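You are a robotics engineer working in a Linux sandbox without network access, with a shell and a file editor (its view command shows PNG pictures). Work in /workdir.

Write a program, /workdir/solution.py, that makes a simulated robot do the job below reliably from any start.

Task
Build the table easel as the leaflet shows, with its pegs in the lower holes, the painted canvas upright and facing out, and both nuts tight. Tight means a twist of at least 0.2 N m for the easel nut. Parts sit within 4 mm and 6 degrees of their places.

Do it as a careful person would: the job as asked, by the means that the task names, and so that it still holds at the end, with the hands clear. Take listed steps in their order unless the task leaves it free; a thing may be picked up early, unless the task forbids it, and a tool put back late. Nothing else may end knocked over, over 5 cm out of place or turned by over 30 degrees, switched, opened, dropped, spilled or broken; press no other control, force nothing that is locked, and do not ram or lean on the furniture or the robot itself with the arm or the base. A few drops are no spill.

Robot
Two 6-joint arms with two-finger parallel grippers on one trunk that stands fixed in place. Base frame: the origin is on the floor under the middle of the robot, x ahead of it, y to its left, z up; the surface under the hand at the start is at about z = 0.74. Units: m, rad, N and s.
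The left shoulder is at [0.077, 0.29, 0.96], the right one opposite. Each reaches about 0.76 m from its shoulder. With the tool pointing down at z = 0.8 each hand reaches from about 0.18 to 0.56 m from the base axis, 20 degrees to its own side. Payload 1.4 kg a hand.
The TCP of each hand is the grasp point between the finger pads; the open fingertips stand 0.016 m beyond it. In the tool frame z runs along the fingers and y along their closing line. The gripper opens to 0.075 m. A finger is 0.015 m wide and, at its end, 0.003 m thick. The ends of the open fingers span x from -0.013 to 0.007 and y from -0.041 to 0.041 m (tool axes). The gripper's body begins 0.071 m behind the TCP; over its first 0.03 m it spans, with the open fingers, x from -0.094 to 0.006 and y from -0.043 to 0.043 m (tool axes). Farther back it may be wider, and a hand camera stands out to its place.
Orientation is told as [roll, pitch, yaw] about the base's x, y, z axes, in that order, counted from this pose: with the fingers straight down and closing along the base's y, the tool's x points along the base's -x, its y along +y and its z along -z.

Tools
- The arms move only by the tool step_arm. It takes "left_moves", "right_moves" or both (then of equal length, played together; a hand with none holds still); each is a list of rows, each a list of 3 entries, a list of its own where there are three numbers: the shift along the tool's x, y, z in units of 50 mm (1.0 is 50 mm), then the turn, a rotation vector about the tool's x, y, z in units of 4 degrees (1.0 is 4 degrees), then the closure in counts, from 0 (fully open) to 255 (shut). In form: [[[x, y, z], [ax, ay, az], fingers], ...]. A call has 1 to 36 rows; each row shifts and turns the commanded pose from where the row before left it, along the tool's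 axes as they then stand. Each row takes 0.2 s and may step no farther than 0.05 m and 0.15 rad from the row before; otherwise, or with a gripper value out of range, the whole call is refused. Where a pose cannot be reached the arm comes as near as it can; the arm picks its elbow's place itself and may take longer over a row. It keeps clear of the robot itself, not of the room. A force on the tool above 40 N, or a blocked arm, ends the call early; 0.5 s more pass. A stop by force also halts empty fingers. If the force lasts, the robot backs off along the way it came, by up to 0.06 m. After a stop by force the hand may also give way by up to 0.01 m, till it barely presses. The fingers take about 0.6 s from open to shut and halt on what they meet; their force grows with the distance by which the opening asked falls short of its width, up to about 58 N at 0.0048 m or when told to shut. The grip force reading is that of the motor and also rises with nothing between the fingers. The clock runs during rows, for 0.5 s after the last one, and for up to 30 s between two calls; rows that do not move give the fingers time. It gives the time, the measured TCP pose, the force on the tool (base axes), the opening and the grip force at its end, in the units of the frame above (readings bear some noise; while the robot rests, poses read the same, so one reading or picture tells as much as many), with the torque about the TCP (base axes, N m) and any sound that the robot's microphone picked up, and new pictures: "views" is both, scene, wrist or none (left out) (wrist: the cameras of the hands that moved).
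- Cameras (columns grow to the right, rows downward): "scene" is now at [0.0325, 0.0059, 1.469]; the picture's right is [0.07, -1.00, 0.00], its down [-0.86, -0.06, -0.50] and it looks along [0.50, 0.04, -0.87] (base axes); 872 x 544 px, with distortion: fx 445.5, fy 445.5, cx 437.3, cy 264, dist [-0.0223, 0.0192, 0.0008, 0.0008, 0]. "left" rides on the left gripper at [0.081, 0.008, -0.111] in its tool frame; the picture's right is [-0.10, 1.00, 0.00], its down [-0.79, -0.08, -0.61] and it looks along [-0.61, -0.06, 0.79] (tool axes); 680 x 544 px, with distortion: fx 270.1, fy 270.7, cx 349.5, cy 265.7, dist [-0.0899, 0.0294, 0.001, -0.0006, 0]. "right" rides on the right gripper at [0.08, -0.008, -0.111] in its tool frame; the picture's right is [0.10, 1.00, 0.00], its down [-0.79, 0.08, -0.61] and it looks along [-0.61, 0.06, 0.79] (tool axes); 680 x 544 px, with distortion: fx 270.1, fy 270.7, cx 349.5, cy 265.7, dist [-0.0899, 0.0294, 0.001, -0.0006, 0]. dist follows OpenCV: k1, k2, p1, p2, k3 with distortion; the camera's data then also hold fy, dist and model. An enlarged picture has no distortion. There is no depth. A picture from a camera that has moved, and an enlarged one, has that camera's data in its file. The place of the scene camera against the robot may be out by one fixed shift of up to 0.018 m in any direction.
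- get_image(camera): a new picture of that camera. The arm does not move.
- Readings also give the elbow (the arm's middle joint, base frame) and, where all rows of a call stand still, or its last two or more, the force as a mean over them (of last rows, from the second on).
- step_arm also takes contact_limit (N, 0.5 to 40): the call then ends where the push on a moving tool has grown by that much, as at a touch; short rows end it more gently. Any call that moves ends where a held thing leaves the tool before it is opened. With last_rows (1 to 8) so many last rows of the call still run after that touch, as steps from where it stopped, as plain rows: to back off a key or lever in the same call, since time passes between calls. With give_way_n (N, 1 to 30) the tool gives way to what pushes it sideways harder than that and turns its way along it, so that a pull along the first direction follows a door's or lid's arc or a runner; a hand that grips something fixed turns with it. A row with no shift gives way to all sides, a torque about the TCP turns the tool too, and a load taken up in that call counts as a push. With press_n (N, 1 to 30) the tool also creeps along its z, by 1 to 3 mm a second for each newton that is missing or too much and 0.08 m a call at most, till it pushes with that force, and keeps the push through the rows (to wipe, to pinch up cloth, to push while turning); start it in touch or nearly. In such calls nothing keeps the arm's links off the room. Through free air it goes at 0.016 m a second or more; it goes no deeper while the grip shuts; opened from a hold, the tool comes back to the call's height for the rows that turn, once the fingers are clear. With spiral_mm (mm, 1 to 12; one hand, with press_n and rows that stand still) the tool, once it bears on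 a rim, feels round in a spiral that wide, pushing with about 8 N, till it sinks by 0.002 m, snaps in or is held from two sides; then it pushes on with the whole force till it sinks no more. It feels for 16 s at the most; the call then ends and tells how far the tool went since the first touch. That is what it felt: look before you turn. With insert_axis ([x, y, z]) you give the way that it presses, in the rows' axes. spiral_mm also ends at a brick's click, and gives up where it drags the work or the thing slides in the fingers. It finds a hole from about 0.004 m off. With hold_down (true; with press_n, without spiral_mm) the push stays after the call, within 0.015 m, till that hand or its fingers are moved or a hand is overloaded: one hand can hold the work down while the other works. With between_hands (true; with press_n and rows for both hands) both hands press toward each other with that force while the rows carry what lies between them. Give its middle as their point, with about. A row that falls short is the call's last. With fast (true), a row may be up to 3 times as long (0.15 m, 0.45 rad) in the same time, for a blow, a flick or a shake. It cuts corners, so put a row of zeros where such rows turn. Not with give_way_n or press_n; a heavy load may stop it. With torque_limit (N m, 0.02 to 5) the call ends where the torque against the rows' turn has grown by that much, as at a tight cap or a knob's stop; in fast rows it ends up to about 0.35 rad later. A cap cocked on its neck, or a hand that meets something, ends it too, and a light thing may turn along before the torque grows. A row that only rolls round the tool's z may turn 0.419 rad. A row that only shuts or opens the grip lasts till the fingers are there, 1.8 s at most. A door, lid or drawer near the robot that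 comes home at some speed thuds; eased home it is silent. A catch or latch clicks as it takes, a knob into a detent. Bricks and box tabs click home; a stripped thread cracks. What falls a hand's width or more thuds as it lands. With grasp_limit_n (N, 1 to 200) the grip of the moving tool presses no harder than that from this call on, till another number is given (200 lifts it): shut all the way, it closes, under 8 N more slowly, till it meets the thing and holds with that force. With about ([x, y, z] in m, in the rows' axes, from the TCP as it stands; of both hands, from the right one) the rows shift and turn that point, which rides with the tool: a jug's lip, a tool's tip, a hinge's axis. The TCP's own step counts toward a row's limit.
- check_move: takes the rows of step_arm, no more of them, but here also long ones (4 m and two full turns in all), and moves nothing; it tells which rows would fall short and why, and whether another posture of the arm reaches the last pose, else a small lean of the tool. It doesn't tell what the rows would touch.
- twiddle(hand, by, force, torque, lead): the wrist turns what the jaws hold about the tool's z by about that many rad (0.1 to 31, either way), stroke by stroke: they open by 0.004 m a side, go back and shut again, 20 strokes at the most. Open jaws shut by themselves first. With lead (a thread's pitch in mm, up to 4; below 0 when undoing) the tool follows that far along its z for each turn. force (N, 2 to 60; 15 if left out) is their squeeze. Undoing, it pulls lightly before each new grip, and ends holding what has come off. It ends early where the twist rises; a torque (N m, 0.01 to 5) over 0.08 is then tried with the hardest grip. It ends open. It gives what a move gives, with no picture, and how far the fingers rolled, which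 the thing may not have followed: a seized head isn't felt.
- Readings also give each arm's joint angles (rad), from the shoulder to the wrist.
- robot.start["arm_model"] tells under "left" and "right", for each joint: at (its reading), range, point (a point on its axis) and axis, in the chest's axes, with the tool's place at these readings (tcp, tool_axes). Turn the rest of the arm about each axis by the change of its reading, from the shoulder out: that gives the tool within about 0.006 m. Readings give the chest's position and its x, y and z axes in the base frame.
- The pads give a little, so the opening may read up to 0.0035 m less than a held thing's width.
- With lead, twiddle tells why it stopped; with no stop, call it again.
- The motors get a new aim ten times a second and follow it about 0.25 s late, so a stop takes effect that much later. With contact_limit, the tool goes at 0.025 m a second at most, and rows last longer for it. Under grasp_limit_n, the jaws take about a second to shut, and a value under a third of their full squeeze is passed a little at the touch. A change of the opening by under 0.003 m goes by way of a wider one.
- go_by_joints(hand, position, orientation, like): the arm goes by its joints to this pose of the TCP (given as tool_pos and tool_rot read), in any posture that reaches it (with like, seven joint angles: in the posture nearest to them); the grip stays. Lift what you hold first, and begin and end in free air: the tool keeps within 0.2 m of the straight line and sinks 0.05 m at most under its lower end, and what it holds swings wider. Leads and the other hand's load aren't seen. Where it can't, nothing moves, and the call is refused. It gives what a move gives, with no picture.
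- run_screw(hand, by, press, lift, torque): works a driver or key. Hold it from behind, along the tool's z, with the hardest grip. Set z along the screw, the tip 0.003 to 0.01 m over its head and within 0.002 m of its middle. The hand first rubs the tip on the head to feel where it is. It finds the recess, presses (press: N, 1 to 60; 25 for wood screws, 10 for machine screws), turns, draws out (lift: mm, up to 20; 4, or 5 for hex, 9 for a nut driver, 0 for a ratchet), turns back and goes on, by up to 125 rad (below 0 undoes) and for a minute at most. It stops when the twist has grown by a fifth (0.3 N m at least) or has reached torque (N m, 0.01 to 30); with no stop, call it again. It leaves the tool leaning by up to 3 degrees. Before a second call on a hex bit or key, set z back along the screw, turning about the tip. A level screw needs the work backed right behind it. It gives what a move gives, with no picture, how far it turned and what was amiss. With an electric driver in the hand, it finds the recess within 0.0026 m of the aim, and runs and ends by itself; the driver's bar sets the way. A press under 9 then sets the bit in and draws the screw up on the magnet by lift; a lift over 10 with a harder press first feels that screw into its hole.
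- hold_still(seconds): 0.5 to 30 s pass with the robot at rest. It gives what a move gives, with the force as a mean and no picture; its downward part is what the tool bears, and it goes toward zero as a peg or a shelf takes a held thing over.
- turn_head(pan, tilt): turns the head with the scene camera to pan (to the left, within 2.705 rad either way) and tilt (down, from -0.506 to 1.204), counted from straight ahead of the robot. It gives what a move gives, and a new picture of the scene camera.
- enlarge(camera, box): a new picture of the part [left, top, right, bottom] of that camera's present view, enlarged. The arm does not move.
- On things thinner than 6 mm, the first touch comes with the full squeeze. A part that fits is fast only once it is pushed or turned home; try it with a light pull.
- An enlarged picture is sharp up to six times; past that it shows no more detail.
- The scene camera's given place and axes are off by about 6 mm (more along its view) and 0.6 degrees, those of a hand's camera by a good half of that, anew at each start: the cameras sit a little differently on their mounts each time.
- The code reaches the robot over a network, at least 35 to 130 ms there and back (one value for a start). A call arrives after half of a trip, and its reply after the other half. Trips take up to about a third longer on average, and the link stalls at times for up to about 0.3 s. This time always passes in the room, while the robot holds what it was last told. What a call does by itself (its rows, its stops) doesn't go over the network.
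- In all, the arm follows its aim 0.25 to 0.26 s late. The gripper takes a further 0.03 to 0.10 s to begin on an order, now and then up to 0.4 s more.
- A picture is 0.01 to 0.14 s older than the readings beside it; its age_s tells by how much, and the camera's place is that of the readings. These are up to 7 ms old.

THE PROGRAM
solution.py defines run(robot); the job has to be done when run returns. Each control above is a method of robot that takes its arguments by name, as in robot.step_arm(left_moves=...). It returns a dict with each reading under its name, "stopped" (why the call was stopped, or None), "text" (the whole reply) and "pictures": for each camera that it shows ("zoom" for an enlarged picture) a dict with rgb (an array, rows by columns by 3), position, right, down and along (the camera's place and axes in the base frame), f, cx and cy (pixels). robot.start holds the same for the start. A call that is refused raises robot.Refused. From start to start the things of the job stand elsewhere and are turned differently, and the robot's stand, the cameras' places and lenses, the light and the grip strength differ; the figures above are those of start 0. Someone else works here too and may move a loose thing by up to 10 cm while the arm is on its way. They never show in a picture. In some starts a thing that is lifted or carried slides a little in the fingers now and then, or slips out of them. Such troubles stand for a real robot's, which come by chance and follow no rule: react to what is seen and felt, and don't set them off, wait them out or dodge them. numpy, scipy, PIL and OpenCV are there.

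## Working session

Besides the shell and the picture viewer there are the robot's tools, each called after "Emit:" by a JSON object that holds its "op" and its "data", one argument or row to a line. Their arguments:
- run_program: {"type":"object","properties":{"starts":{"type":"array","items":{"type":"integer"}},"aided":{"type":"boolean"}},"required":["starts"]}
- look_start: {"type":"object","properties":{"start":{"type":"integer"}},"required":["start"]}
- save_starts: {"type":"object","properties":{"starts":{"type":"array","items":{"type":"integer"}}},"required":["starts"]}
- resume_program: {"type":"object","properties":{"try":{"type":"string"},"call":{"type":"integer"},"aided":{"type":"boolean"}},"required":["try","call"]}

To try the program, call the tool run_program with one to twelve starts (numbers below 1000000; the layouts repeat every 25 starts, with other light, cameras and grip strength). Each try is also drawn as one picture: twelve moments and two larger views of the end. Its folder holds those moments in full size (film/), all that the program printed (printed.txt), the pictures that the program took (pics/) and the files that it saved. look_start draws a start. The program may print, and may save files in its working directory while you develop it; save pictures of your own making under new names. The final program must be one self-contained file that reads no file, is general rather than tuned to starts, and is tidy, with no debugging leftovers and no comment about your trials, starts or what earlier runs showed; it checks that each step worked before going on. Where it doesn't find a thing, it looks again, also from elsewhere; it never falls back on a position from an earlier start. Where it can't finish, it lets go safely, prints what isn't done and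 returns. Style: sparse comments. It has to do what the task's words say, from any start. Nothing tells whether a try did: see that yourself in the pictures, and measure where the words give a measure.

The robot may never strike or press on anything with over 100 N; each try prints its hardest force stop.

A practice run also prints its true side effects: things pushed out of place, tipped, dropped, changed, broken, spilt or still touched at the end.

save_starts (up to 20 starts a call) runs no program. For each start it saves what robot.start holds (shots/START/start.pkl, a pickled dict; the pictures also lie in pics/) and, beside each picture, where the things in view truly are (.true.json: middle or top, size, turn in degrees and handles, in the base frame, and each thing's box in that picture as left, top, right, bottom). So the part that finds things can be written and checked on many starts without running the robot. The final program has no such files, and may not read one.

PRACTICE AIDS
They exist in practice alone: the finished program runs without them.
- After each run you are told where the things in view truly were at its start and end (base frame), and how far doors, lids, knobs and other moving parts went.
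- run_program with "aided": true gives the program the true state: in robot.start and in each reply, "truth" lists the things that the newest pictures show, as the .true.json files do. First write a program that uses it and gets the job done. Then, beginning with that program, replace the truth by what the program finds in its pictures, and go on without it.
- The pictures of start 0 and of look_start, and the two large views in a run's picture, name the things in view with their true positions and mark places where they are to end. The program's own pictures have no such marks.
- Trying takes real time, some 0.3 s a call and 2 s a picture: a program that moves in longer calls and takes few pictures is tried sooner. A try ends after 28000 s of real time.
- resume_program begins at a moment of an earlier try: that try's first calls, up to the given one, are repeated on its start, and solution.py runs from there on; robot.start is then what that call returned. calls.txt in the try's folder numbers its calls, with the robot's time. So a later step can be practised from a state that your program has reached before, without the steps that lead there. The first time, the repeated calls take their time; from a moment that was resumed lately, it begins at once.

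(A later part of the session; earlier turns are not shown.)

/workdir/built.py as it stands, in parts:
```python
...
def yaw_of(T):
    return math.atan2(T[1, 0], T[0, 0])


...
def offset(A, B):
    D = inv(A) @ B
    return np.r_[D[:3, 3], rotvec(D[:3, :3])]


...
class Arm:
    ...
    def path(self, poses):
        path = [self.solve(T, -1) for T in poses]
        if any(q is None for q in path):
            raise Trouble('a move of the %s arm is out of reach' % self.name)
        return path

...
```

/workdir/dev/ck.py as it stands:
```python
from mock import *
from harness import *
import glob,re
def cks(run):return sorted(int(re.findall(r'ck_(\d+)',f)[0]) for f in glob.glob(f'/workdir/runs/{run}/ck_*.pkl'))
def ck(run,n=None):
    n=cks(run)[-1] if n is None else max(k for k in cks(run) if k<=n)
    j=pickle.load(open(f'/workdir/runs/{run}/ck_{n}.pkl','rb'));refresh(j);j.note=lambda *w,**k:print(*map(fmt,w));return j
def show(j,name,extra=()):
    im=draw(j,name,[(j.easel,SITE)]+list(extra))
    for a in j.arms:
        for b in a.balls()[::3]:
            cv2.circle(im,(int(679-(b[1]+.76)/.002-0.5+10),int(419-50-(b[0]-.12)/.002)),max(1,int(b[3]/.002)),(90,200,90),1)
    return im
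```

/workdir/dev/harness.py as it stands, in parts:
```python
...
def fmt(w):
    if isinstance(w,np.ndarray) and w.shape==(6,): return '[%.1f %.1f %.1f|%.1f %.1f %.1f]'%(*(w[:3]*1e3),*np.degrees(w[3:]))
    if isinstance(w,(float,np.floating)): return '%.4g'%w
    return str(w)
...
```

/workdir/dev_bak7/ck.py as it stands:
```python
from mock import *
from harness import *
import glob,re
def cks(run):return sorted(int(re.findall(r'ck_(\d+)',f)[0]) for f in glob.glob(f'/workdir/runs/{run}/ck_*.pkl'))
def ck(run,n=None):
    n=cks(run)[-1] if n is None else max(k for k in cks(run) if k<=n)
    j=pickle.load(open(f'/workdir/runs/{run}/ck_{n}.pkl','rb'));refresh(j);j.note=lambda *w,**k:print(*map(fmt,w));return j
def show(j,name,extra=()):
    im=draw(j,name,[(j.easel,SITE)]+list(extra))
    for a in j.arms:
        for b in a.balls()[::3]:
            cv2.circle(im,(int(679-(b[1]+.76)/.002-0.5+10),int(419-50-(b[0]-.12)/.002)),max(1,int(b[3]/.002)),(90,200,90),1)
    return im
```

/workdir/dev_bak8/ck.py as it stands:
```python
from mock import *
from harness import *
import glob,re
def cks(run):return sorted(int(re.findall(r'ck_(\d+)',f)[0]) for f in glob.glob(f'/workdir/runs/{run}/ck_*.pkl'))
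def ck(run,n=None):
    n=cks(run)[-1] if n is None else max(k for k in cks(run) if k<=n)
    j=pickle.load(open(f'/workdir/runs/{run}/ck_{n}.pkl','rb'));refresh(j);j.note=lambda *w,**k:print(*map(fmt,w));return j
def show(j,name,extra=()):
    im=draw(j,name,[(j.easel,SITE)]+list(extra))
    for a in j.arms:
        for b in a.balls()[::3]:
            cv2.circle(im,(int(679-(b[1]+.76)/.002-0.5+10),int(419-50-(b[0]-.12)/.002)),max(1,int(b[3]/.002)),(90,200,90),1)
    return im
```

```bash
cd /workdir/runs; cat ../dev/sh.py; awk '$1>=246&&$1<=300' 042_start116/all.txt | grep pic | cut -c1-110; echo; awk '$1>=800&&$1<=836' 042_start106/all.txt | grep pic| cut -c1-110; echo;  awk '$1>=868&&$1<=884' 042_start102/all.txt | cut -c1-110
```

```text
import sys,glob;sys.path.insert(0,'/workdir/dev')
from util import *
# usage: sh.py run cols width pics...
d=glob.glob(f'/workdir/runs/{sys.argv[1]}')[0];N=sys.argv[4:]
F=[f'{d}/ov/{int(n):03d}.jpg' if n.isdigit() else f'{d}/{n}' for n in N]
sheet(F,'/workdir/pics/s.png',int(sys.argv[2]),int(sys.argv[3]),N)
246 433s   pic 64 peg OK n20 q1.00 c0.2 [0.1 0.5 -0.2|-0.2 -0.0 0.0]
246 433s   pic 64 upright OK n86 q0.89 c10.3 [-0.7 -2.7 0.2|-0.2 0.0 -1.8]
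249 435s   pic 65 peg OK n20 q1.00 c0.2 [0.1 0.8 -0.2|-0.0 0.0 0.1]
249 435s   pic 65 upright OK n76 q0.86 c2.2 [-0.9 -1.6 -0.2|0.2 -0.0 -2.1]
251 437s   pic 66 peg OK n20 q1.00 c0.1 [-0.0 0.2 -0.1|-0.1 0.0 -0.0]
251 437s   pic 66 upright OK n94 q0.81 c1.0 [-0.5 -0.4 -0.1|0.2 -0.0 -1.6]
261 456s   pic 67 rail+foot.. OK n558 q0.80 c1.4 [-1.9 2.3 -0.6|0.2 0.3 3.6]
263 458s   pic 68 peg OK n21 q1.00 c0.1 [0.1 0.6 -0.2|-0.1 -0.0 -0.0]
264 458s   pic 69 upright board OK n79 q0.84 c0.4 [-0.2 1.2 0.0|-0.0 0.0 -0.1]
264 458s   pic 69 upright BAD n21 q0.53 c1.6 [1.7 -1.0 -0.2|0.1 -0.1 -0.9]
264 458s   pic 69 upright OK n44 q0.99 c0.6 [-0.8 -0.3 -0.1|-0.1 0.2 1.0]
264 458s   pic 69 ledge OK n138 q0.86 c0.9 [-0.3 0.6 -0.1|-0.1 0.1 -0.0]
264 458s   pic 69 rail OK n59 q0.93 c0.3 [0.1 -0.1 0.1|0.1 0.1 -0.2]
264 458s   pic 69 foot OK n140 q0.92 c1.4 [-0.1 0.1 -0.4|0.1 -0.1 -0.0]
264 458s   pic 69 foot OK n101 q0.91 c2.6 [0.9 3.0 -1.6|0.5 0.0 1.6]
264 458s   pic 69 head OK n27 q0.93 c0.3 [-0.1 0.2 0.3|-0.1 0.0 -0.0]
264 458s   pic 69 peg BAD n12 q0.91 c0.0 [0.0 -0.1 0.0|-0.1 -0.0 -0.0]
268 470s   pic 70 canvas board OK n82 q0.97 c0.2 [0.7 -0.8 -0.1|0.0 0.0 0.0]
268 470s   pic 70 upright BAD n11 q0.90 c2.1 [-0.3 -0.3 0.0|0.6 -1.7 0.3]
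268 470s   pic 70 upright OK n149 q0.88 c2.3 [-0.5 -0.5 0.0|0.2 0.0 -1.3]
268 470s   pic 70 canvas BAD n10 q1.00 c0.0 [0.1 -0.1 0.1|0.0 -0.0 -0.0]
268 470s   pic 70 ledge OK n190 q0.90 c0.2 [-0.2 0.1 -0.0|0.1 -0.0 0.0]
268 470s   pic 70 rail OK n131 q0.97 c3.4 [-0.3 -0.7 -0.6|0.0 -0.0 0.1]
268 470s   pic 70 foot OK n144 q0.92 c1.5 [-0.1 -0.6 -0.2|-0.2 0.2 0.1]
268 470s   pic 70 peg BAD n9 q0.78 c0.1 [-0.4 0.0 -0.1|-0.1 0.0 -0.0]
268 470s   pic 70 nut OK n23 q0.81 c0.2 [0.3 -0.4 -0.2|0.2 0.0 -0.0]
268 470s   pic 70 nut OK n26 q0.87 c0.2 [0.6 -0.7 -0.2|0.2 0.2 -0.0]
268 470s   pic 70 foot OK n108 q0.99 c1.7 [0.2 -0.2 -0.5|-0.1 0.1 0.1]
274 476s   pic 71 peg OK n21 q1.00 c0.1 [0.1 0.5 -0.1|0.1 0.0 -0.1]
274 476s   pic 71 upright BAD n101 q0.70 c2.4 [0.6 -0.3 0.2|-0.4 0.3 -2.3]
275 476s   pic 72 rail+foot.. OK n488 q0.80 c0.2 [0.4 0.5 1.2|-0.0 0.0 -0.1]
276 476s   pic 73 peg OK n21 q1.00 c0.1 [0.0 0.2 -0.1|-0.1 0.0 -0.1]
276 476s   pic 73 upright OK n103 q0.74 c15.8 [-2.4 -2.5 -0.1|1.9 0.2 -1.6]
280 480s   pic 74 peg OK n21 q0.99 c0.2 [0.0 0.1 -0.1|-0.1 0.0 -0.2]
280 480s   pic 74 upright OK n107 q0.73 c18.9 [-0.9 -3.7 0.7|0.1 0.1 -1.8]
283 483s   pic 75 peg OK n21 q1.00 c0.1 [0.0 0.5 -0.1|0.1 0.0 -0.1]
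283 483s   pic 75 upright BAD n107 q0.70 c8.7 [-1.1 -2.7 0.1|0.2 0.2 -1.5]
284 483s   pic 76 rail+foot.. OK n486 q0.78 c0.1 [-0.3 0.8 1.0|0.0 0.0 0.6]
285 483s   pic 77 peg OK n21 q1.00 c0.1 [0.0 0.5 -0.1|0.0 0.0 -0.0]
285 483s   pic 77 upright BAD n105 q0.72 c8.5 [-2.0 -4.4 -0.1|0.0 0.4 -2.2]
288 486s   pic 78 peg OK n21 q0.98 c0.3 [0.0 0.1 -0.0|-0.1 0.0 -0.2]
288 486s   pic 78 upright BAD n108 q0.69 c5.4 [-1.6 -2.9 1.0|-0.7 0.3 -1.4]
289 486s   pic 79 rail+foot.. OK n449 q0.82 c0.2 [-0.6 0.2 1.3|-0.0 -0.0 -0.0]
290 486s   pic 80 peg OK n21 q0.99 c0.2 [0.1 0.6 -0.2|0.1 0.0 -0.1]
290 486s   pic 80 upright BAD n107 q0.65 c4.7 [-1.7 -2.5 -0.3|0.4 0.3 -1.5]
292 488s   pic 81 peg OK n16 q1.00 c0.2 [0.0 0.7 -0.2|0.1 0.0 0.0]
292 488s   pic 81 upright BAD n118 q0.70 c1.5 [-1.8 -2.8 -0.3|-0.3 0.5 -1.7]
293 488s   pic 82 rail+foot.. OK n421 q0.85 c0.3 [-0.7 0.1 1.6|-0.1 0.0 -0.0]
294 488s   pic 83 peg OK n16 q1.00 c0.2 [0.0 0.6 -0.2|0.1 0.0 0.0]
294 488s   pic 83 upright BAD n117 q0.68 c6.2 [-2.0 -2.8 -0.4|-0.2 0.6 -1.8]
299 494s   pic 84 upright board OK n94 q0.88 c0.6 [0.4 1.6 0.2|-0.0 0.1 -0.1]
299 494s   pic 84 upright BAD n74 q0.70 c3.5 [-1.5 -3.0 0.6|-0.7 0.3 -1.9]
299 494s   pic 84 upright OK n77 q0.93 c0.5 [0.0 -0.5 -0.1|-0.1 -0.0 1.2]
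299 494s   pic 84 ledge OK n148 q0.86 c2.5 [0.3 1.0 0.1|-0.1 0.0 -0.0]
299 494s   pic 84 rail OK n62 q0.97 c0.6 [0.4 0.1 -0.2|0.1 0.0 -0.3]
299 494s   pic 84 foot OK n147 q0.84 c2.1 [-0.3 -0.0 -0.3|0.1 0.1 0.1]
299 494s   pic 84 foot OK n110 q0.93 c1.2 [0.5 1.3 -0.9|0.1 -0.1 0.6]
299 494s   pic 84 head OK n23 q0.92 c0.0 [0.0 -0.0 -0.1|-0.0 -0.0 -0.0]
299 494s   pic 84 peg BAD n23 q0.44 c1.3 [-1.4 -0.0 0.0|0.0 0.2 0.2]
300 494s   pic 85 peg BAD n81 q0.37 c13.1 [1.9 -4.8 -9.5|-0.7 0.1 4.3]
300 494s   pic 85 upright BAD n250 q0.56 c23.5 [-0.0 3.2 -0.5|-0.6 -0.2 8.0]

800 1315s   pic 162 head OK n111 q0.93 c0.7 [0.6 -0.2 0.1|-0.2 0.3 -0.0]
803 1324s   pic 163 head OK n108 q0.93 c2.3 [0.0 0.2 -0.1|0.0 -1.0 0.1]
804 1324s   pic 164 upright board OK n345 q0.93 c0.5 [-1.3 0.5 0.4|0.1 -0.1 0.1]
804 1324s   pic 164 canvas board OK n148 q0.95 c1.2 [-1.6 1.0 0.7|0.1 -0.3 0.2]
804 1324s   pic 164 rail BAD n9 q0.77 c0.3 [0.2 0.6 0.0|0.0 -0.0 0.3]
804 1324s   pic 164 foot OK n21 q0.94 c0.4 [0.2 1.0 0.4|0.0 -0.0 0.1]
804 1324s   pic 164 nut OK n27 q0.98 c0.7 [0.7 -0.5 -2.5|0.1 0.1 0.0]
804 1324s   pic 164 nut OK n29 q0.94 c0.2 [0.3 0.1 -0.5|-0.2 -0.0 0.0]
804 1324s   pic 164 head OK n100 q0.91 c0.6 [-0.0 0.1 -0.3|-0.1 -0.1 0.0]
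808 1335s   pic 165 upright board OK n68 q0.81 c0.1 [-0.5 -0.2 -0.3|0.0 0.0 -0.1]
808 1335s   pic 165 upright OK n33 q0.86 c1.1 [-0.2 0.4 -0.2|0.0 -0.5 -0.1]
808 1335s   pic 165 upright OK n22 q0.82 c2.1 [-0.1 0.5 -0.9|0.3 0.0 -0.2]
808 1335s   pic 165 canvas OK n104 q0.99 c6.3 [-0.2 1.9 1.0|-0.2 0.2 0.0]
808 1335s   pic 165 head OK n65 q0.98 c6.0 [-0.5 -0.9 0.4|0.0 0.7 -0.0]
810 1336s   pic 166 head OK n140 q0.89 c1.8 [-0.3 0.0 0.4|0.1 -0.0 -0.0]
811 1336s   pic 167 head OK n225 q0.97 c3.1 [-0.7 -0.9 -0.1|0.2 0.3 -0.1]
811 1336s   pic 167 upright OK n30 q0.74 c3.4 [0.4 0.8 -0.8|0.0 -0.2 -0.1]
811 1336s   pic 167 upright OK n63 q0.88 c0.5 [0.4 -0.4 0.0|-0.1 -0.1 0.3]
834 1369s   pic 168 head OK n140 q0.95 c0.9 [-0.1 -0.0 0.4|0.0 -0.1 0.0]
835 1369s   pic 169 head OK n225 q0.98 c2.6 [-0.6 -1.0 0.3|0.1 -0.2 -0.0]
835 1369s   pic 169 upright OK n28 q0.76 c0.1 [0.1 0.1 -0.1|-0.1 0.0 0.0]
835 1369s   pic 169 upright OK n54 q0.94 c1.6 [0.3 -0.6 0.2|-0.4 -0.1 0.2]

868 1319s   pic 222 nut OK n119 q0.98 c0.5 [-1.4 -0.0 0.6|0.1 0.2 0.0]
868 1319s   pic 222 upright BAD n33 q0.70 c0.5 [-0.1 0.0 -0.3|-0.1 0.1 -0.0]
869 1319s   pic 223 nut OK n68 q0.81 c6.0 [-1.0 0.0 -0.5|-0.2 -0.6 -0.1]
869 1319s   pic 223 upright OK n30 q0.85 c15.5 [-0.1 2.2 -1.2|0.2 -0.7 0.1]
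869 1319s seen [-0.5 -0.4 12.1|-0.1 0.3 -0.5] 0
873 1324s shove 6.1 1.5 0 [0.7 0.5 6.8|0.0 -0.2 0.1] [0.8 0.8 3.2]
876 1328s   pic 224 nut OK n121 q0.98 c1.1 [-1.6 -0.1 0.4|0.0 0.6 -0.0]
876 1328s   pic 224 head BAD n255 q0.69 c6.5 [-1.1 0.5 4.0|1.7 -0.0 0.4]
876 1328s   pic 224 upright OK n38 q0.90 c3.4 [-0.1 0.0 0.1|-0.1 0.1 -3.3]
877 1328s   pic 225 nut OK n39 q0.92 c1.5 [-0.7 -0.1 -0.2|0.1 -0.1 0.0]
877 1328s   pic 225 head OK n100 q0.88 c4.6 [1.8 -0.9 -5.0|0.4 -0.1 0.9]
878 1328s   pic 226 nut OK n133 q0.94 c1.0 [1.2 0.9 0.6|0.0 -0.4 -0.0]
878 1328s   pic 226 head BAD n228 q0.58 c42.1 [-1.3 -0.6 6.4|3.7 -0.1 0.2]
878 1328s   pic 226 upright BAD n32 q0.69 c0.1 [-0.1 -0.3 -0.0|-0.1 0.0 -0.0]
878 1328s height [59.0319  0.3911 24.2479] [ 0.156  -0.2678  9.7969] 3 0
878 1328s pulled 0.0045 [0.2 -0.3 8.0|-0.4 0.5 -108.9] [-3.7 -0.5 -2.2]
882 1335s   pic 227 nut OK n120 q0.97 c1.3 [-1.3 -0.1 0.4|-0.0 0.6 -0.0]
882 1335s   pic 227 upright OK n20 q0.79 c0.3 [0.0 -0.1 -0.4|-0.1 -0.0 0.0]
883 1335s   pic 228 nut OK n71 q0.89 c1.1 [0.3 -3.1 0.6|-0.2 0.1 -0.0]
883 1335s   pic 228 upright OK n33 q0.77 c0.7 [-0.1 -0.9 0.3|-0.1 0.2 -0.0]
883 1335s seen [0.0 1.0 9.0|0.5 0.5 0.2] 0
```

```bash
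cd /workdir; python dev/sh.py 042_start116 3 600 64 66 74 81 84 85; cp pics/s.png pics/a.png; python dev/sh.py 042_start102 3 600 222 223 224 225 226 228; cp pics/s.png pics/b.png;  python dev/sh.py 042_start106 3 600 164 165 166 167 168 169; cp pics/s.png pics/c.png
```

```text
(no output)
```

View /workdir/pics/a.png

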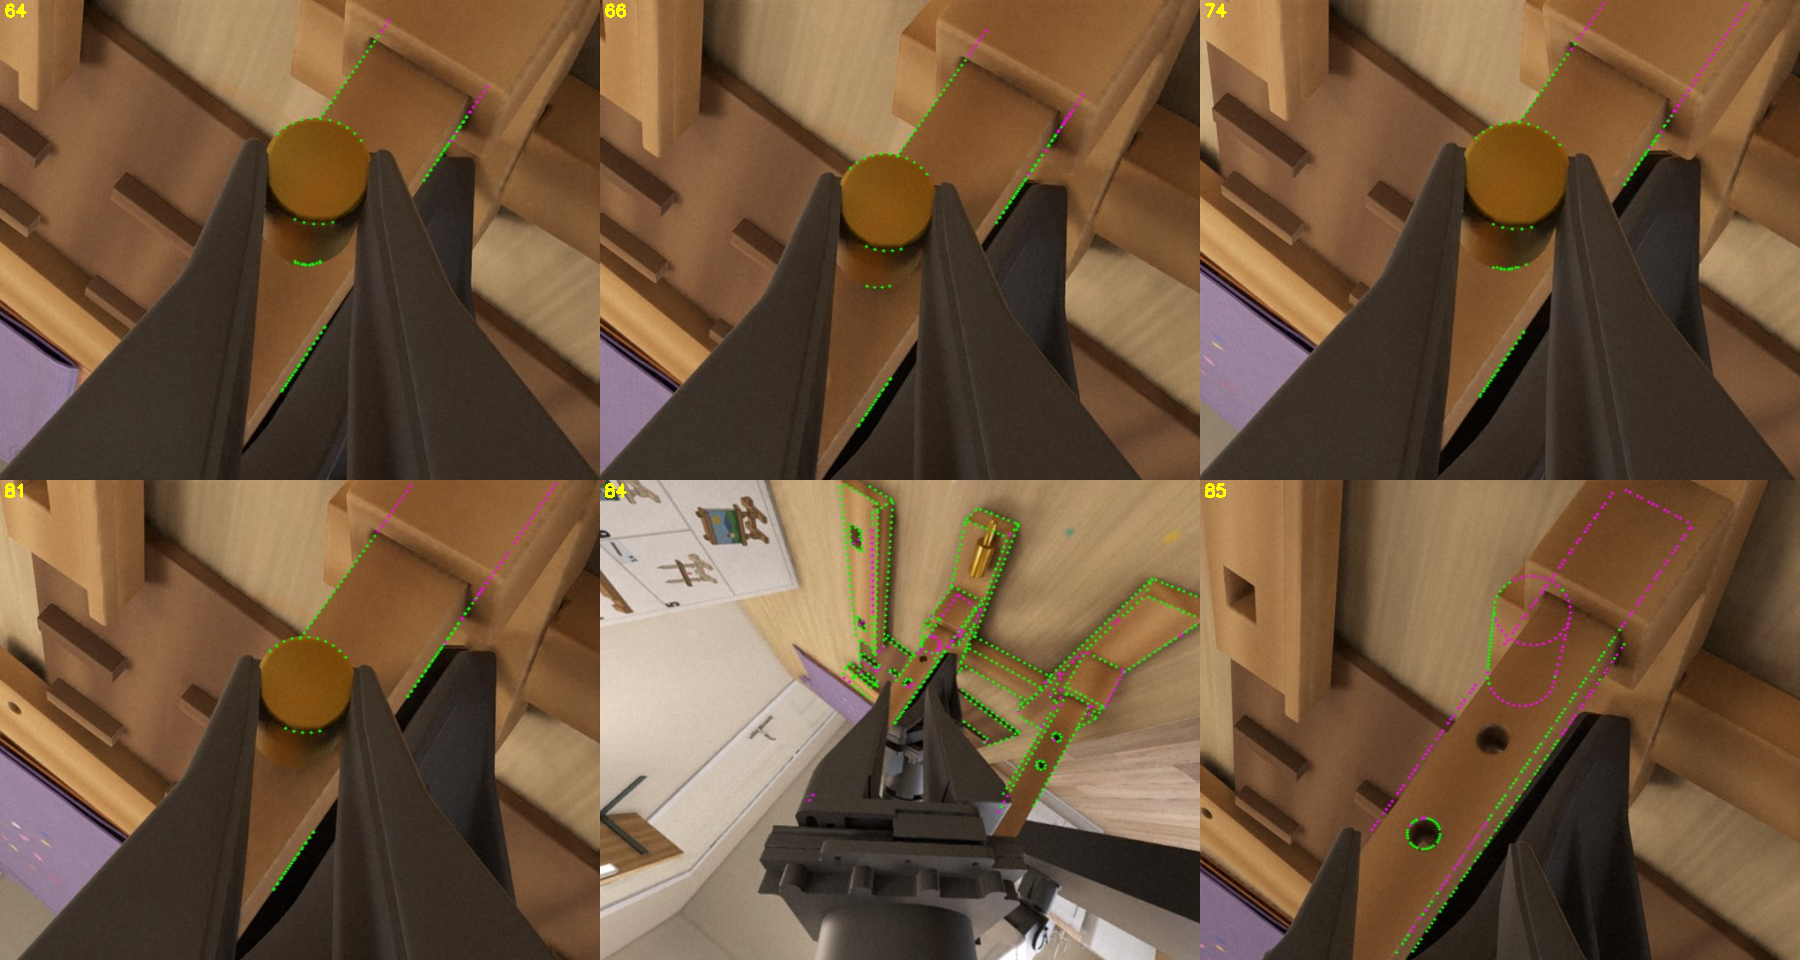

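View /workdir/pics/b.png

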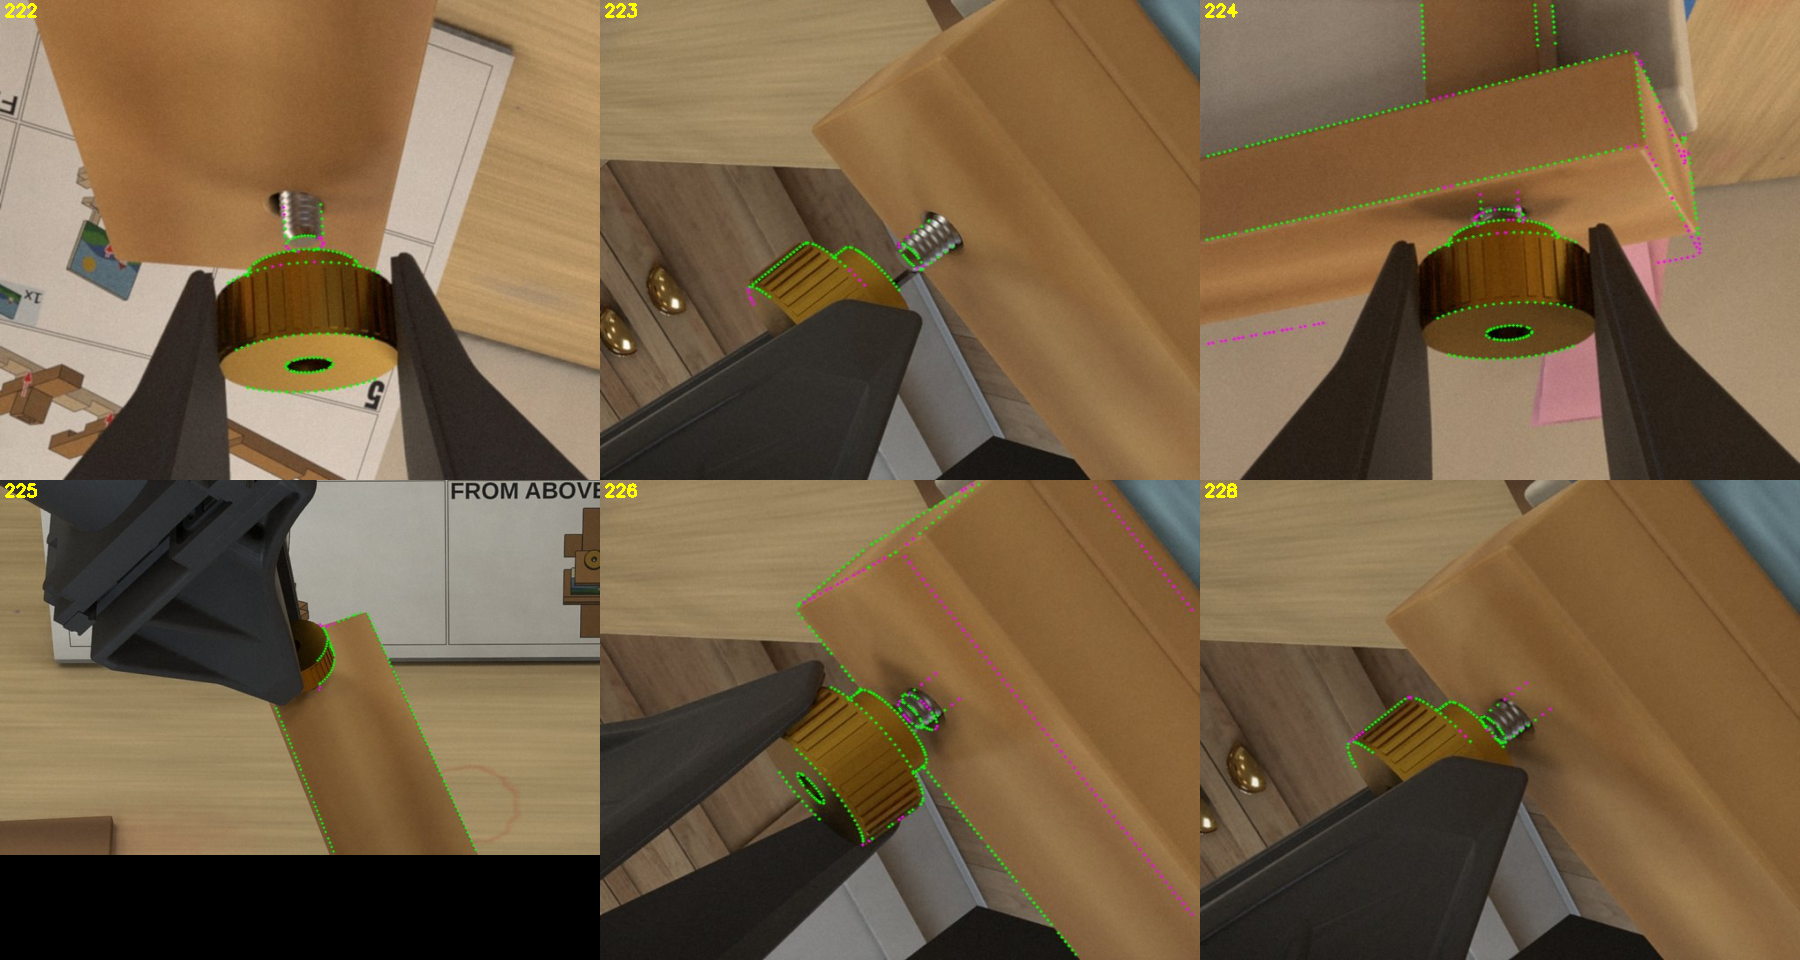

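View /workdir/pics/c.png

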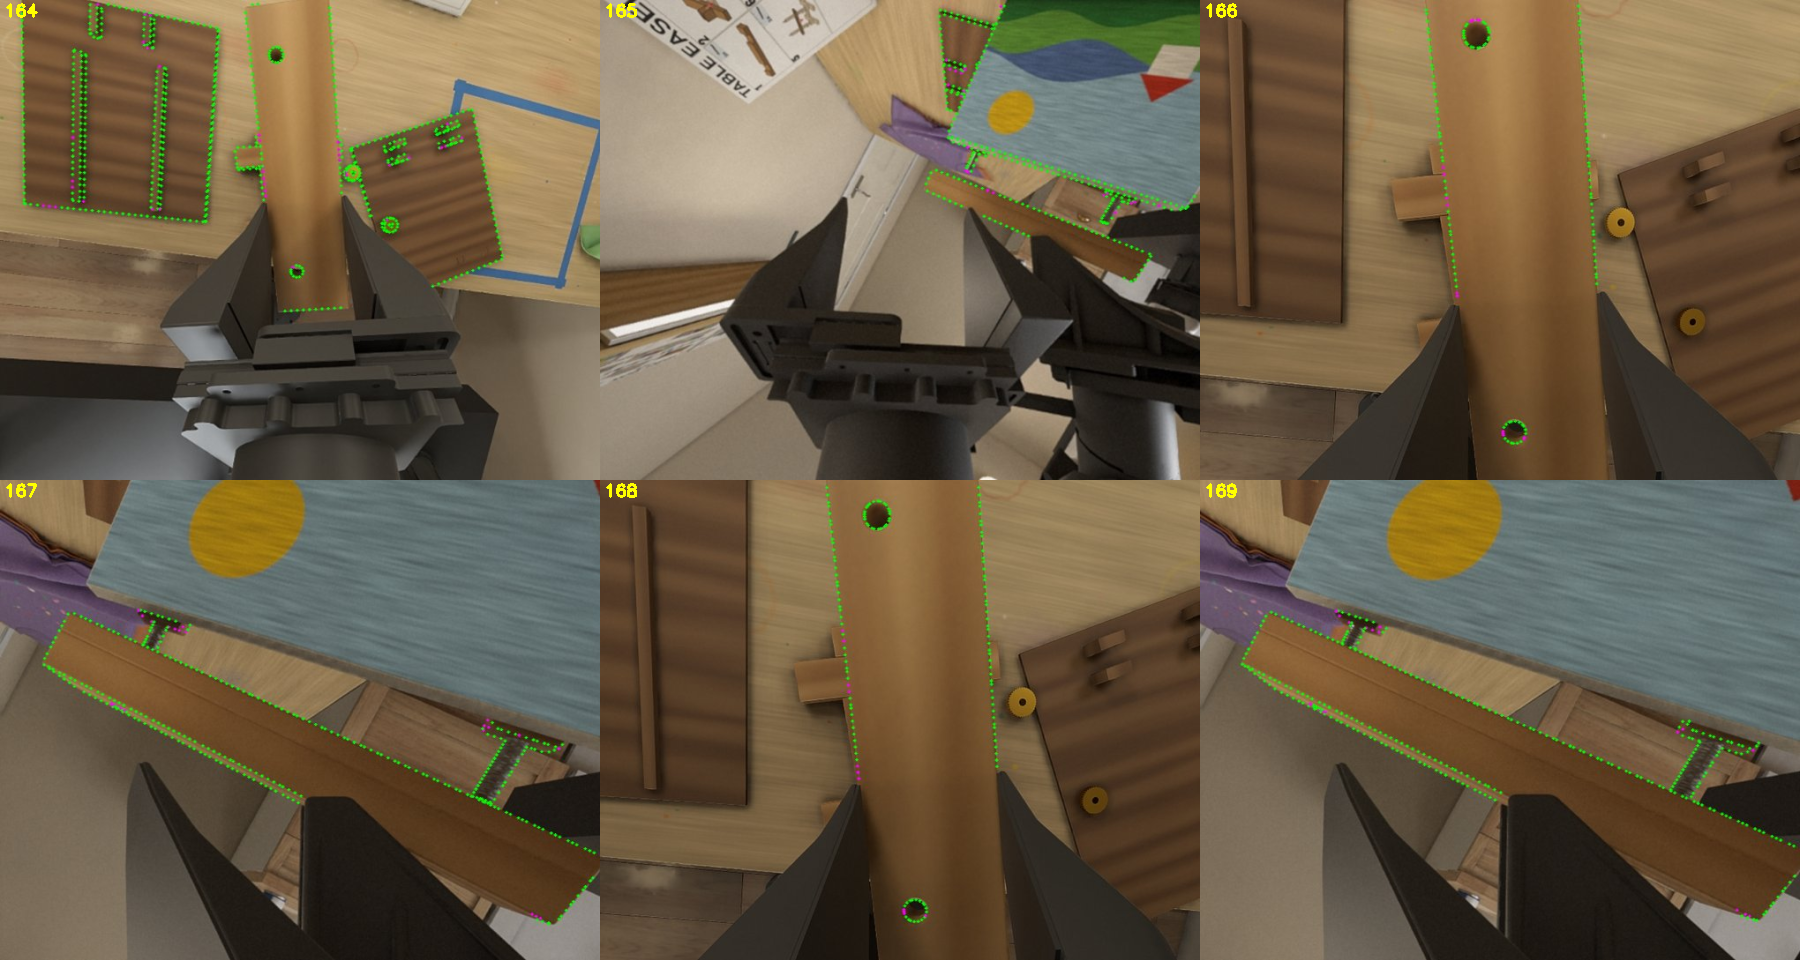

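```bash
cd /workdir/dev; export OMP_NUM_THREADS=1 OPENBLAS_NUM_THREADS=1; cat belief.py; cat > /tmp/t3.py <<'E'
import sys;sys.path.insert(0,'/workdir/dev')
from ck import *
for s,ns in ((116,(235,251,272,300,380)),(102,(838,861,1264,1275)),(106,(671,808,910,1051,1200)),(104,(715,826)),(108,(626,653)),(122,(546,571,815)),(113,(621,642,927)),(120,(573,595,859))):
    for n in ns:
        j=ck('042_start%d'%s,n);e=j.easel
        print(s,n,'rail',e[:3,3],'%.1f'%np.degrees(yaw_of(e)),' '.join(x.kind[0]+fmt(offset(e@x.T,x.part.world)) for x in j.slots[1:10] if x.part and x.kind in('foot','upright','head')))
E
python /tmp/t3.py; awk '/^--- /{p=($2>=843&&$2<=844)}p' ../runs/042_start104/replies.txt | grep -v right_ | cut -c1-200
```

```text
from parts import *


class Frame:
    """An uncertain pose within a parent frame; a part, if it has a kind."""

    def __init__(self, T, parent=None, kind=None):
        self.T, self.parent, self.kind = T.copy(), parent, kind
        self.shape = SHAPES.get(kind)

    @property
    def world(self):
        return self.T if self.parent is None else self.parent.world @ self.T

    @property
    def middle(self):
        return apply(self.world, self.shape.centre)

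    @property
    def solid(self):
        return self.world, self.shape

    def lineage(self):
        return [self] + ([] if self.parent is None else self.parent.lineage())

    def twists(self):
        return adjoint(self.world)

    def bump(self, d):
        self.T = self.T @ nudge(d)


class Belief:
    """One Kalman filter over the errors of all frames: cameras, arms and parts."""

    def __init__(self):
        self.slots, self.P = {}, np.zeros((0, 0))

    def add(self, frame, cov):
        n = len(self.P)
        self.slots[frame] = slice(n, n + 6)
        self.P = np.pad(self.P, (0, 6))
        self.P[n:, n:] = cov
        return frame

    def rates(self, frame, base):
        """How each error moves frame against base, along and about frame's own axes."""
        A = np.zeros((6, len(self.P)))
        for sign, end in ((1, frame), (-1, base)):
            for f in end.lineage() if end else ():
                A[:, self.slots[f]] += sign * f.twists()
        return adjoint(inv(frame.world)) @ A

    def doubt(self, frame, base):
        A = self.rates(frame, base)
        return A @ self.P @ A.T

    def loosen(self, frame, cov, at=None):
        """Adds doubt, given in the frame's own axes or in those of the pose at."""
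        M = np.eye(6) if at is None else adjoint(inv(frame.world) @ at)
        s = self.slots[frame]
        self.P[s, s] += M @ cov @ M.T

    def widen(self, frame, base, surprise, suspects):
        """Adds the doubt that lets each suspect frame account, up to its limit, for a surprise in how frame lies to base."""
        A = self.rates(frame, base)
        for suspect, limit in suspects.items():
            s = self.slots[suspect]
            B = A[:, s] @ self.P[s, s]
            step = B.T @ np.linalg.solve(B @ A[:, s].T + spread(0.1, 0.1), surprise)
            self.P[s, s] += np.outer(step, step) * (limit / max(limit, np.abs(step).max())) ** 2

    def fade(self, frame, keep, cov):
        """Forgets the share 1 - keep of each of a frame's errors, in favour of cov."""
        s = self.slots[frame]
        self.P[s] *= keep[:, None]
        self.P[:, s] *= keep
        self.P[s, s] += cov * np.sqrt(np.outer(1 - keep ** 2, 1 - keep ** 2))

    def snapshot(self):
        """Gives a function that takes back all that is learnt from now on."""
        P, states = self.P.copy(), [(f, dict(vars(f))) for f in self.slots]

        def undo():
            self.P = P.copy()
            for frame, state in states:
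                vars(frame).update(state)
        return undo

    def put(self, frame, parent, T, cov):
        frame.parent, frame.T = parent, T.copy()
        self.fade(frame, np.zeros(6), cov)

    def turn(self, frame, T):
        """Gives a symmetric part other axes."""
        s, M = self.slots[frame], adjoint(inv(T))
        self.P[s] = M @ self.P[s]
        self.P[:, s] = self.P[:, s] @ M.T
        frame.T = frame.T @ T

    def attach(self, frame, parent):
        F = np.eye(len(self.P))
        F[self.slots[frame]] = self.rates(frame, parent)
        self.P = F @ self.P @ F.T
        frame.T, frame.parent = frame.world if parent is None else inv(parent.world) @ frame.world, parent

    def measure(self, frame, base, T, seen, floor):
        """Takes in that frame is best thought at T within base, after a look worth the information seen."""
        done = np.zeros(len(self.P))
        for _ in range(3):
            A = self.rates(frame, base)
            S = A @ self.P @ A.T + floor
            miss = offset(frame.world, T if base is None else base.world @ T) + A @ done
            step = self.P @ A.T @ np.linalg.solve(S, miss) - done
            for f, s in self.slots.items():
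                f.bump(step[s])
            done += step
        B = A @ self.P
        self.P = self.P - B.T @ np.linalg.solve(np.eye(6) + seen @ S, seen) @ B
        self.P = (self.P + self.P.T) / 2

    def insist(self, frame, base, T, cov):
        """Takes in that frame lies at T within base, give or take cov."""
        W, S = frame.world, self.doubt(frame, base) + spread(0.01, 0.01)
        W = W @ nudge(S @ np.linalg.solve(S + cov, offset(W, T if base is None else base.world @ T)))
        self.measure(frame, base, W if base is None else inv(base.world) @ W, np.linalg.inv(cov), spread(0.01, 0.01))
116 235 rail [ 0.4277 -0.0096  0.7399] 10.1 f[0.5 -0.3 -0.0|0.0 0.0 0.2] f[-0.3 -0.1 0.0|-0.0 -0.0 0.0] u[0.6 -0.7 0.7|-1.7 -0.2 -0.5] u[-0.0 -0.0 0.7|-1.2 0.1 -0.7]
116 251 rail [ 0.4303 -0.0113  0.7411] 6.6 f[-0.0 -2.7 1.1|-0.3 -0.2 -1.2] f[-0.3 -0.1 0.0|-0.0 -0.0 0.0] u[-0.1 -6.5 2.3|-2.0 -0.4 -5.4] u[-0.0 -0.0 0.7|-1.2 0.1 -0.7]
116 272 rail [ 0.4277 -0.0099  0.7399] 10.2 f[0.5 -0.6 0.1|-0.0 0.0 0.0] f[-0.3 -0.1 -0.0|-0.0 -0.0 -0.0] u[-0.2 -10.2 3.3|-1.9 -0.4 -7.4] u[-0.0 -0.1 0.8|-1.2 0.1 -0.7]
116 300 rail [ 0.4287 -0.01    0.7402] 10.0 f[0.5 -0.5 0.0|0.0 -0.0 0.0] f[-0.5 -0.1 -0.0|0.0 -0.0 -0.1] u[-1.7 -12.0 4.0|0.2 -0.6 -9.8] u[-0.1 -0.1 0.8|-1.5 0.0 0.4]
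116 380 rail [ 0.4285 -0.0098  0.7399] 9.8 f[0.5 -0.3 -0.1|0.0 -0.0 0.2] f[-0.6 -0.2 -0.1|0.0 -0.0 -0.1] u[-2.9 -13.5 4.3|1.0 -0.1 -11.2] u[-0.2 -0.4 0.8|-1.7 -0.0 1.0]
102 838 rail [0.432  0.049  0.7399] 19.2 f[0.6 -0.1 -0.1|0.0 -0.0 0.4] f[0.3 -0.5 0.1|-0.1 -0.1 0.5] u[0.6 -0.5 0.8|-1.6 0.5 1.2] u[-0.2 -0.7 1.3|-2.1 0.8 1.5] h[2.7 5.0 0.7|-1.9 0.2 -0.4]
102 861 rail [0.4338 0.0495 0.7399] 19.3 f[0.7 -0.1 -0.1|0.0 -0.0 0.4] f[0.3 -0.5 0.1|-0.1 -0.0 0.5] u[0.6 -0.5 0.8|-1.6 0.5 1.2] u[0.0 -0.6 1.2|-1.6 -0.1 0.7] h[2.3 4.9 0.7|-1.6 0.3 -0.4]
102 1264 rail [0.4192 0.062  0.738 ] 30.0 f[0.3 -3.4 2.9|-1.0 -0.3 -0.1] f[0.4 -0.5 0.3|-0.2 -0.1 0.6] u[0.9 -7.6 2.7|-5.0 -1.6 -1.1] u[0.1 -0.6 1.4|-1.8 -0.1 0.8] h[-3.7 9.7 -0.4|-5.1 -1.5 0.7]
102 1275 rail [0.4192 0.062  0.738 ] 30.0 f[0.3 -3.4 2.9|-1.0 -0.3 -0.1] f[0.4 -0.5 0.3|-0.2 -0.1 0.6] u[0.9 -7.6 2.7|-5.0 -1.6 -1.1] u[0.1 -0.6 1.4|-1.8 -0.1 0.8] h[-3.7 9.7 -0.4|-5.1 -1.5 0.7]
106 671 rail [ 0.4515 -0.0096  0.74  ] 15.3 f[0.5 -0.1 -0.3|0.1 -0.0 0.1] f[-0.3 -0.7 -0.1|0.0 -0.0 -0.2] u[0.5 -0.1 1.0|-0.4 0.1 0.2] u[-0.3 -0.7 1.2|-0.9 0.2 0.1]
106 808 rail [ 0.4511 -0.0097  0.74  ] 15.2 f[0.5 -0.1 -0.3|0.1 -0.0 0.1] f[-0.3 -0.7 -0.1|0.1 -0.0 -0.2] u[0.5 -0.0 0.9|-0.0 0.1 0.4] u[-0.2 -0.7 1.1|-0.9 -0.1 0.1]
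106 910 rail [ 0.4515 -0.0096  0.74  ] 14.7 f[0.5 -0.0 -0.3|0.1 -0.0 0.1] f[-0.3 -0.7 -0.1|0.1 -0.0 -0.2] u[0.5 0.0 0.8|0.1 -0.1 0.4] u[-0.2 -0.8 1.2|-1.2 0.0 0.1]
106 1051 rail [ 0.4516 -0.0101  0.7409] 14.2 f[0.5 -0.1 -0.3|0.2 -0.1 0.1] f[-0.2 -0.6 -0.2|0.1 -0.0 -0.2] u[-0.3 -0.8 1.2|-3.0 3.1 -0.1] u[3.7 2.9 -3.2|-0.3 -0.4 -0.2]
106 1200 rail [ 0.452  -0.0097  0.74  ] 15.2 f[0.5 -0.1 -0.4|0.3 -0.1 0.1] f[-0.3 -0.7 -0.3|0.2 -0.0 -0.2] u[0.5 -0.5 0.9|-1.4 0.0 -2.6] u[3.4 2.9 -3.5|0.7 0.2 0.1] h[2.0 2.0 0.5|1.5 -0.2 1.6]
104 715 rail [0.43   0.1024 0.7399] 25.8 f[0.2 -0.1 0.1|-0.1 -0.0 0.2] f[-0.5 -0.5 0.3|-0.1 0.0 -0.1] u[0.4 -0.9 1.1|-2.4 0.4 0.1] u[-0.5 -1.0 1.4|-1.2 -0.1 0.2] h[0.2 4.5 1.8|0.3 0.1 0.8]
104 826 rail [0.4297 0.1025 0.7399] 25.8 f[0.2 -0.2 0.1|-0.1 -0.0 0.2] f[-0.5 -0.5 0.3|-0.1 0.1 -0.2] u[0.7 -0.8 1.1|-2.2 -0.9 2.1] u[-0.3 -0.8 1.4|-1.2 -0.1 -1.2] h[0.6 4.7 1.3|1.2 0.2 0.8]
108 626 rail [0.4279 0.0501 0.7398] 19.7 f[0.6 -0.5 -0.1|-0.0 -0.1 0.3] f[-0.6 -0.4 0.1|-0.1 -0.0 0.2] u[0.5 -0.8 1.0|-0.7 0.5 0.9] u[-0.5 -0.1 1.3|-0.2 -0.1 -0.3] h[1.5 0.9 1.2|2.2 0.2 -0.1]
108 653 rail [0.4291 0.0505 0.7396] 20.0 f[0.6 -0.5 -0.1|-0.0 -0.1 0.3] f[-0.6 -0.4 0.1|-0.1 -0.0 0.1] u[0.4 -0.9 1.0|-0.9 0.7 1.2] u[-0.5 -0.1 1.3|-0.2 -0.1 -0.3] h[1.6 1.7 0.7|1.8 0.3 0.1]
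122 546 rail [ 0.4189 -0.0093  0.74  ] 10.3 f[0.7 -0.3 -0.1|-0.0 -0.0 0.2] f[-0.0 -0.4 0.1|-0.0 0.0 0.0] u[0.8 -0.4 0.9|-1.2 0.1 0.2] u[0.0 -0.5 1.1|-1.0 -0.1 -0.2] h[1.0 3.8 1.4|0.6 0.3 0.3]
122 571 rail [ 0.4197 -0.0092  0.7399] 10.1 f[0.7 -0.3 -0.1|-0.0 -0.0 0.3] f[-0.0 -0.4 0.1|-0.0 0.0 0.0] u[0.8 -0.4 0.9|-1.3 0.1 0.1] u[0.0 -0.6 1.2|-1.2 0.1 -0.1] h[1.4 4.2 2.2|5.1 0.2 0.6]
122 815 rail [ 0.4182 -0.0102  0.7398] 10.9 f[0.6 -0.3 -0.1|-0.0 -0.0 0.2] f[0.0 -0.4 0.0|0.0 -0.0 0.1] u[0.7 -0.8 -0.4|-2.0 0.3 -0.5] u[-0.0 -0.9 1.1|-2.4 -0.2 -0.7] h[2.0 5.8 2.3|1.2 0.4 0.8]
113 621 rail [0.4402 0.149  0.74  ] 29.9 f[0.7 0.1 0.0|-0.0 0.0 0.2] f[-0.2 -0.5 0.1|-0.1 -0.0 0.0] u[0.6 0.1 1.0|-1.4 0.5 0.3] u[0.1 -0.7 1.3|-0.9 -0.4 -0.5] h[1.0 3.7 1.2|0.2 0.2 0.9]
113 642 rail [0.4403 0.1487 0.74  ] 30.0 f[0.7 0.1 0.0|-0.0 0.0 0.2] f[-0.2 -0.5 0.1|-0.1 -0.0 0.0] u[0.6 0.1 1.0|-1.4 0.5 0.2] u[0.1 -0.6 1.2|-0.9 -0.5 -0.4] h[1.0 4.1 1.0|1.3 0.1 0.9]
113 927 rail [0.4399 0.149  0.7399] 29.4 f[0.5 0.2 0.1|0.4 -0.1 0.3] f[-0.2 -0.5 0.1|-0.1 -0.0 0.0] u[0.3 1.1 0.2|-0.6 -0.2 0.3] u[-0.0 -0.9 1.1|-2.3 0.0 -0.3] h[-0.8 6.0 1.5|2.8 -0.0 0.1]
120 573 rail [0.4288 0.0406 0.74  ] 14.4 f[0.1 -0.0 0.0|0.0 0.2 0.2] f[-0.7 -0.3 0.1|-0.0 -0.0 -0.3] u[0.7 -0.2 1.0|-1.1 -0.1 0.6] u[-0.4 -0.6 1.0|-1.0 0.0 -0.5] h[-0.1 3.2 1.2|1.5 0.2 -0.2]
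120 595 rail [0.4275 0.0405 0.74  ] 14.6 f[0.1 -0.0 0.0|0.0 0.1 0.1] f[-0.7 -0.3 0.1|-0.0 -0.0 -0.3] u[0.6 -0.3 1.0|-1.0 0.1 0.6] u[-0.4 -0.5 1.0|-1.0 0.1 -0.5] h[0.2 3.5 1.2|2.8 0.1 -0.2]
120 859 rail [0.4272 0.039  0.74  ] 13.9 f[0.1 0.2 -0.0|0.2 0.2 0.2] f[-0.8 -0.4 0.1|-0.0 0.0 -0.3] u[0.5 -3.4 0.3|-2.3 0.2 0.0] u[-0.4 -0.6 1.0|-0.8 0.2 -0.8] h[-0.4 6.2 1.0|0.1 -0.1 0.1]
--- 843 step_arm
time_s: 1389.2
left_tool_pos: [0.5383, 0.096, 1.0177]
left_tool_rot: [0.44, -0.459, -2.266]
left_wrist_force: [-3.8, 1.4, -2.0]
left_moment: [0.3, 0.24, -0.06]
left_gripper_width: 0.0251
left_grasp_force: 49.4
left_joint angles: [0.302, 0.798, 0.0, 0.613, 1.443, 1.009, -1.773]
left_elbow: [0.2591, 0.2379, 1.1439]
left joints allow a turn about the tool's z of: [0.175, 0.0]
chest position: [-0.0, -0.0, 0.9601]
chest axes: [[1.0, 0.0, 0.0001], [0.0, 1.0, 0.0], [-0.0001, 0.0, 1.0]]
head pan, tilt: [-0.002, 0.949]
--- 844 step_arm
time_s: 1393.7
left_tool_pos: [0.5671, 0.0911, 1.0248]
left_tool_rot: [0.545, -0.408, -2.328]
left_wrist_force: [1.4, -1.0, -0.9]
left_moment: [0.06, -0.19, 0.05]
left_gripper_width: 0.0251
left_grasp_force: 50.3
left_joint angles: [0.295, 0.878, 0.0, 0.468, 1.417, 1.005, -1.808]
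left_elbow: [0.274, 0.2351, 1.1291]
left joints allow a turn about the tool's z of: [0.175, 0.0]
chest position: [0.0001, -0.0, 0.9601]
chest axes: [[1.0, 0.0, 0.0], [0.0, 1.0, 0.0], [0.0, 0.0, 1.0]]
head pan, tilt: [-0.002, 0.949]
```

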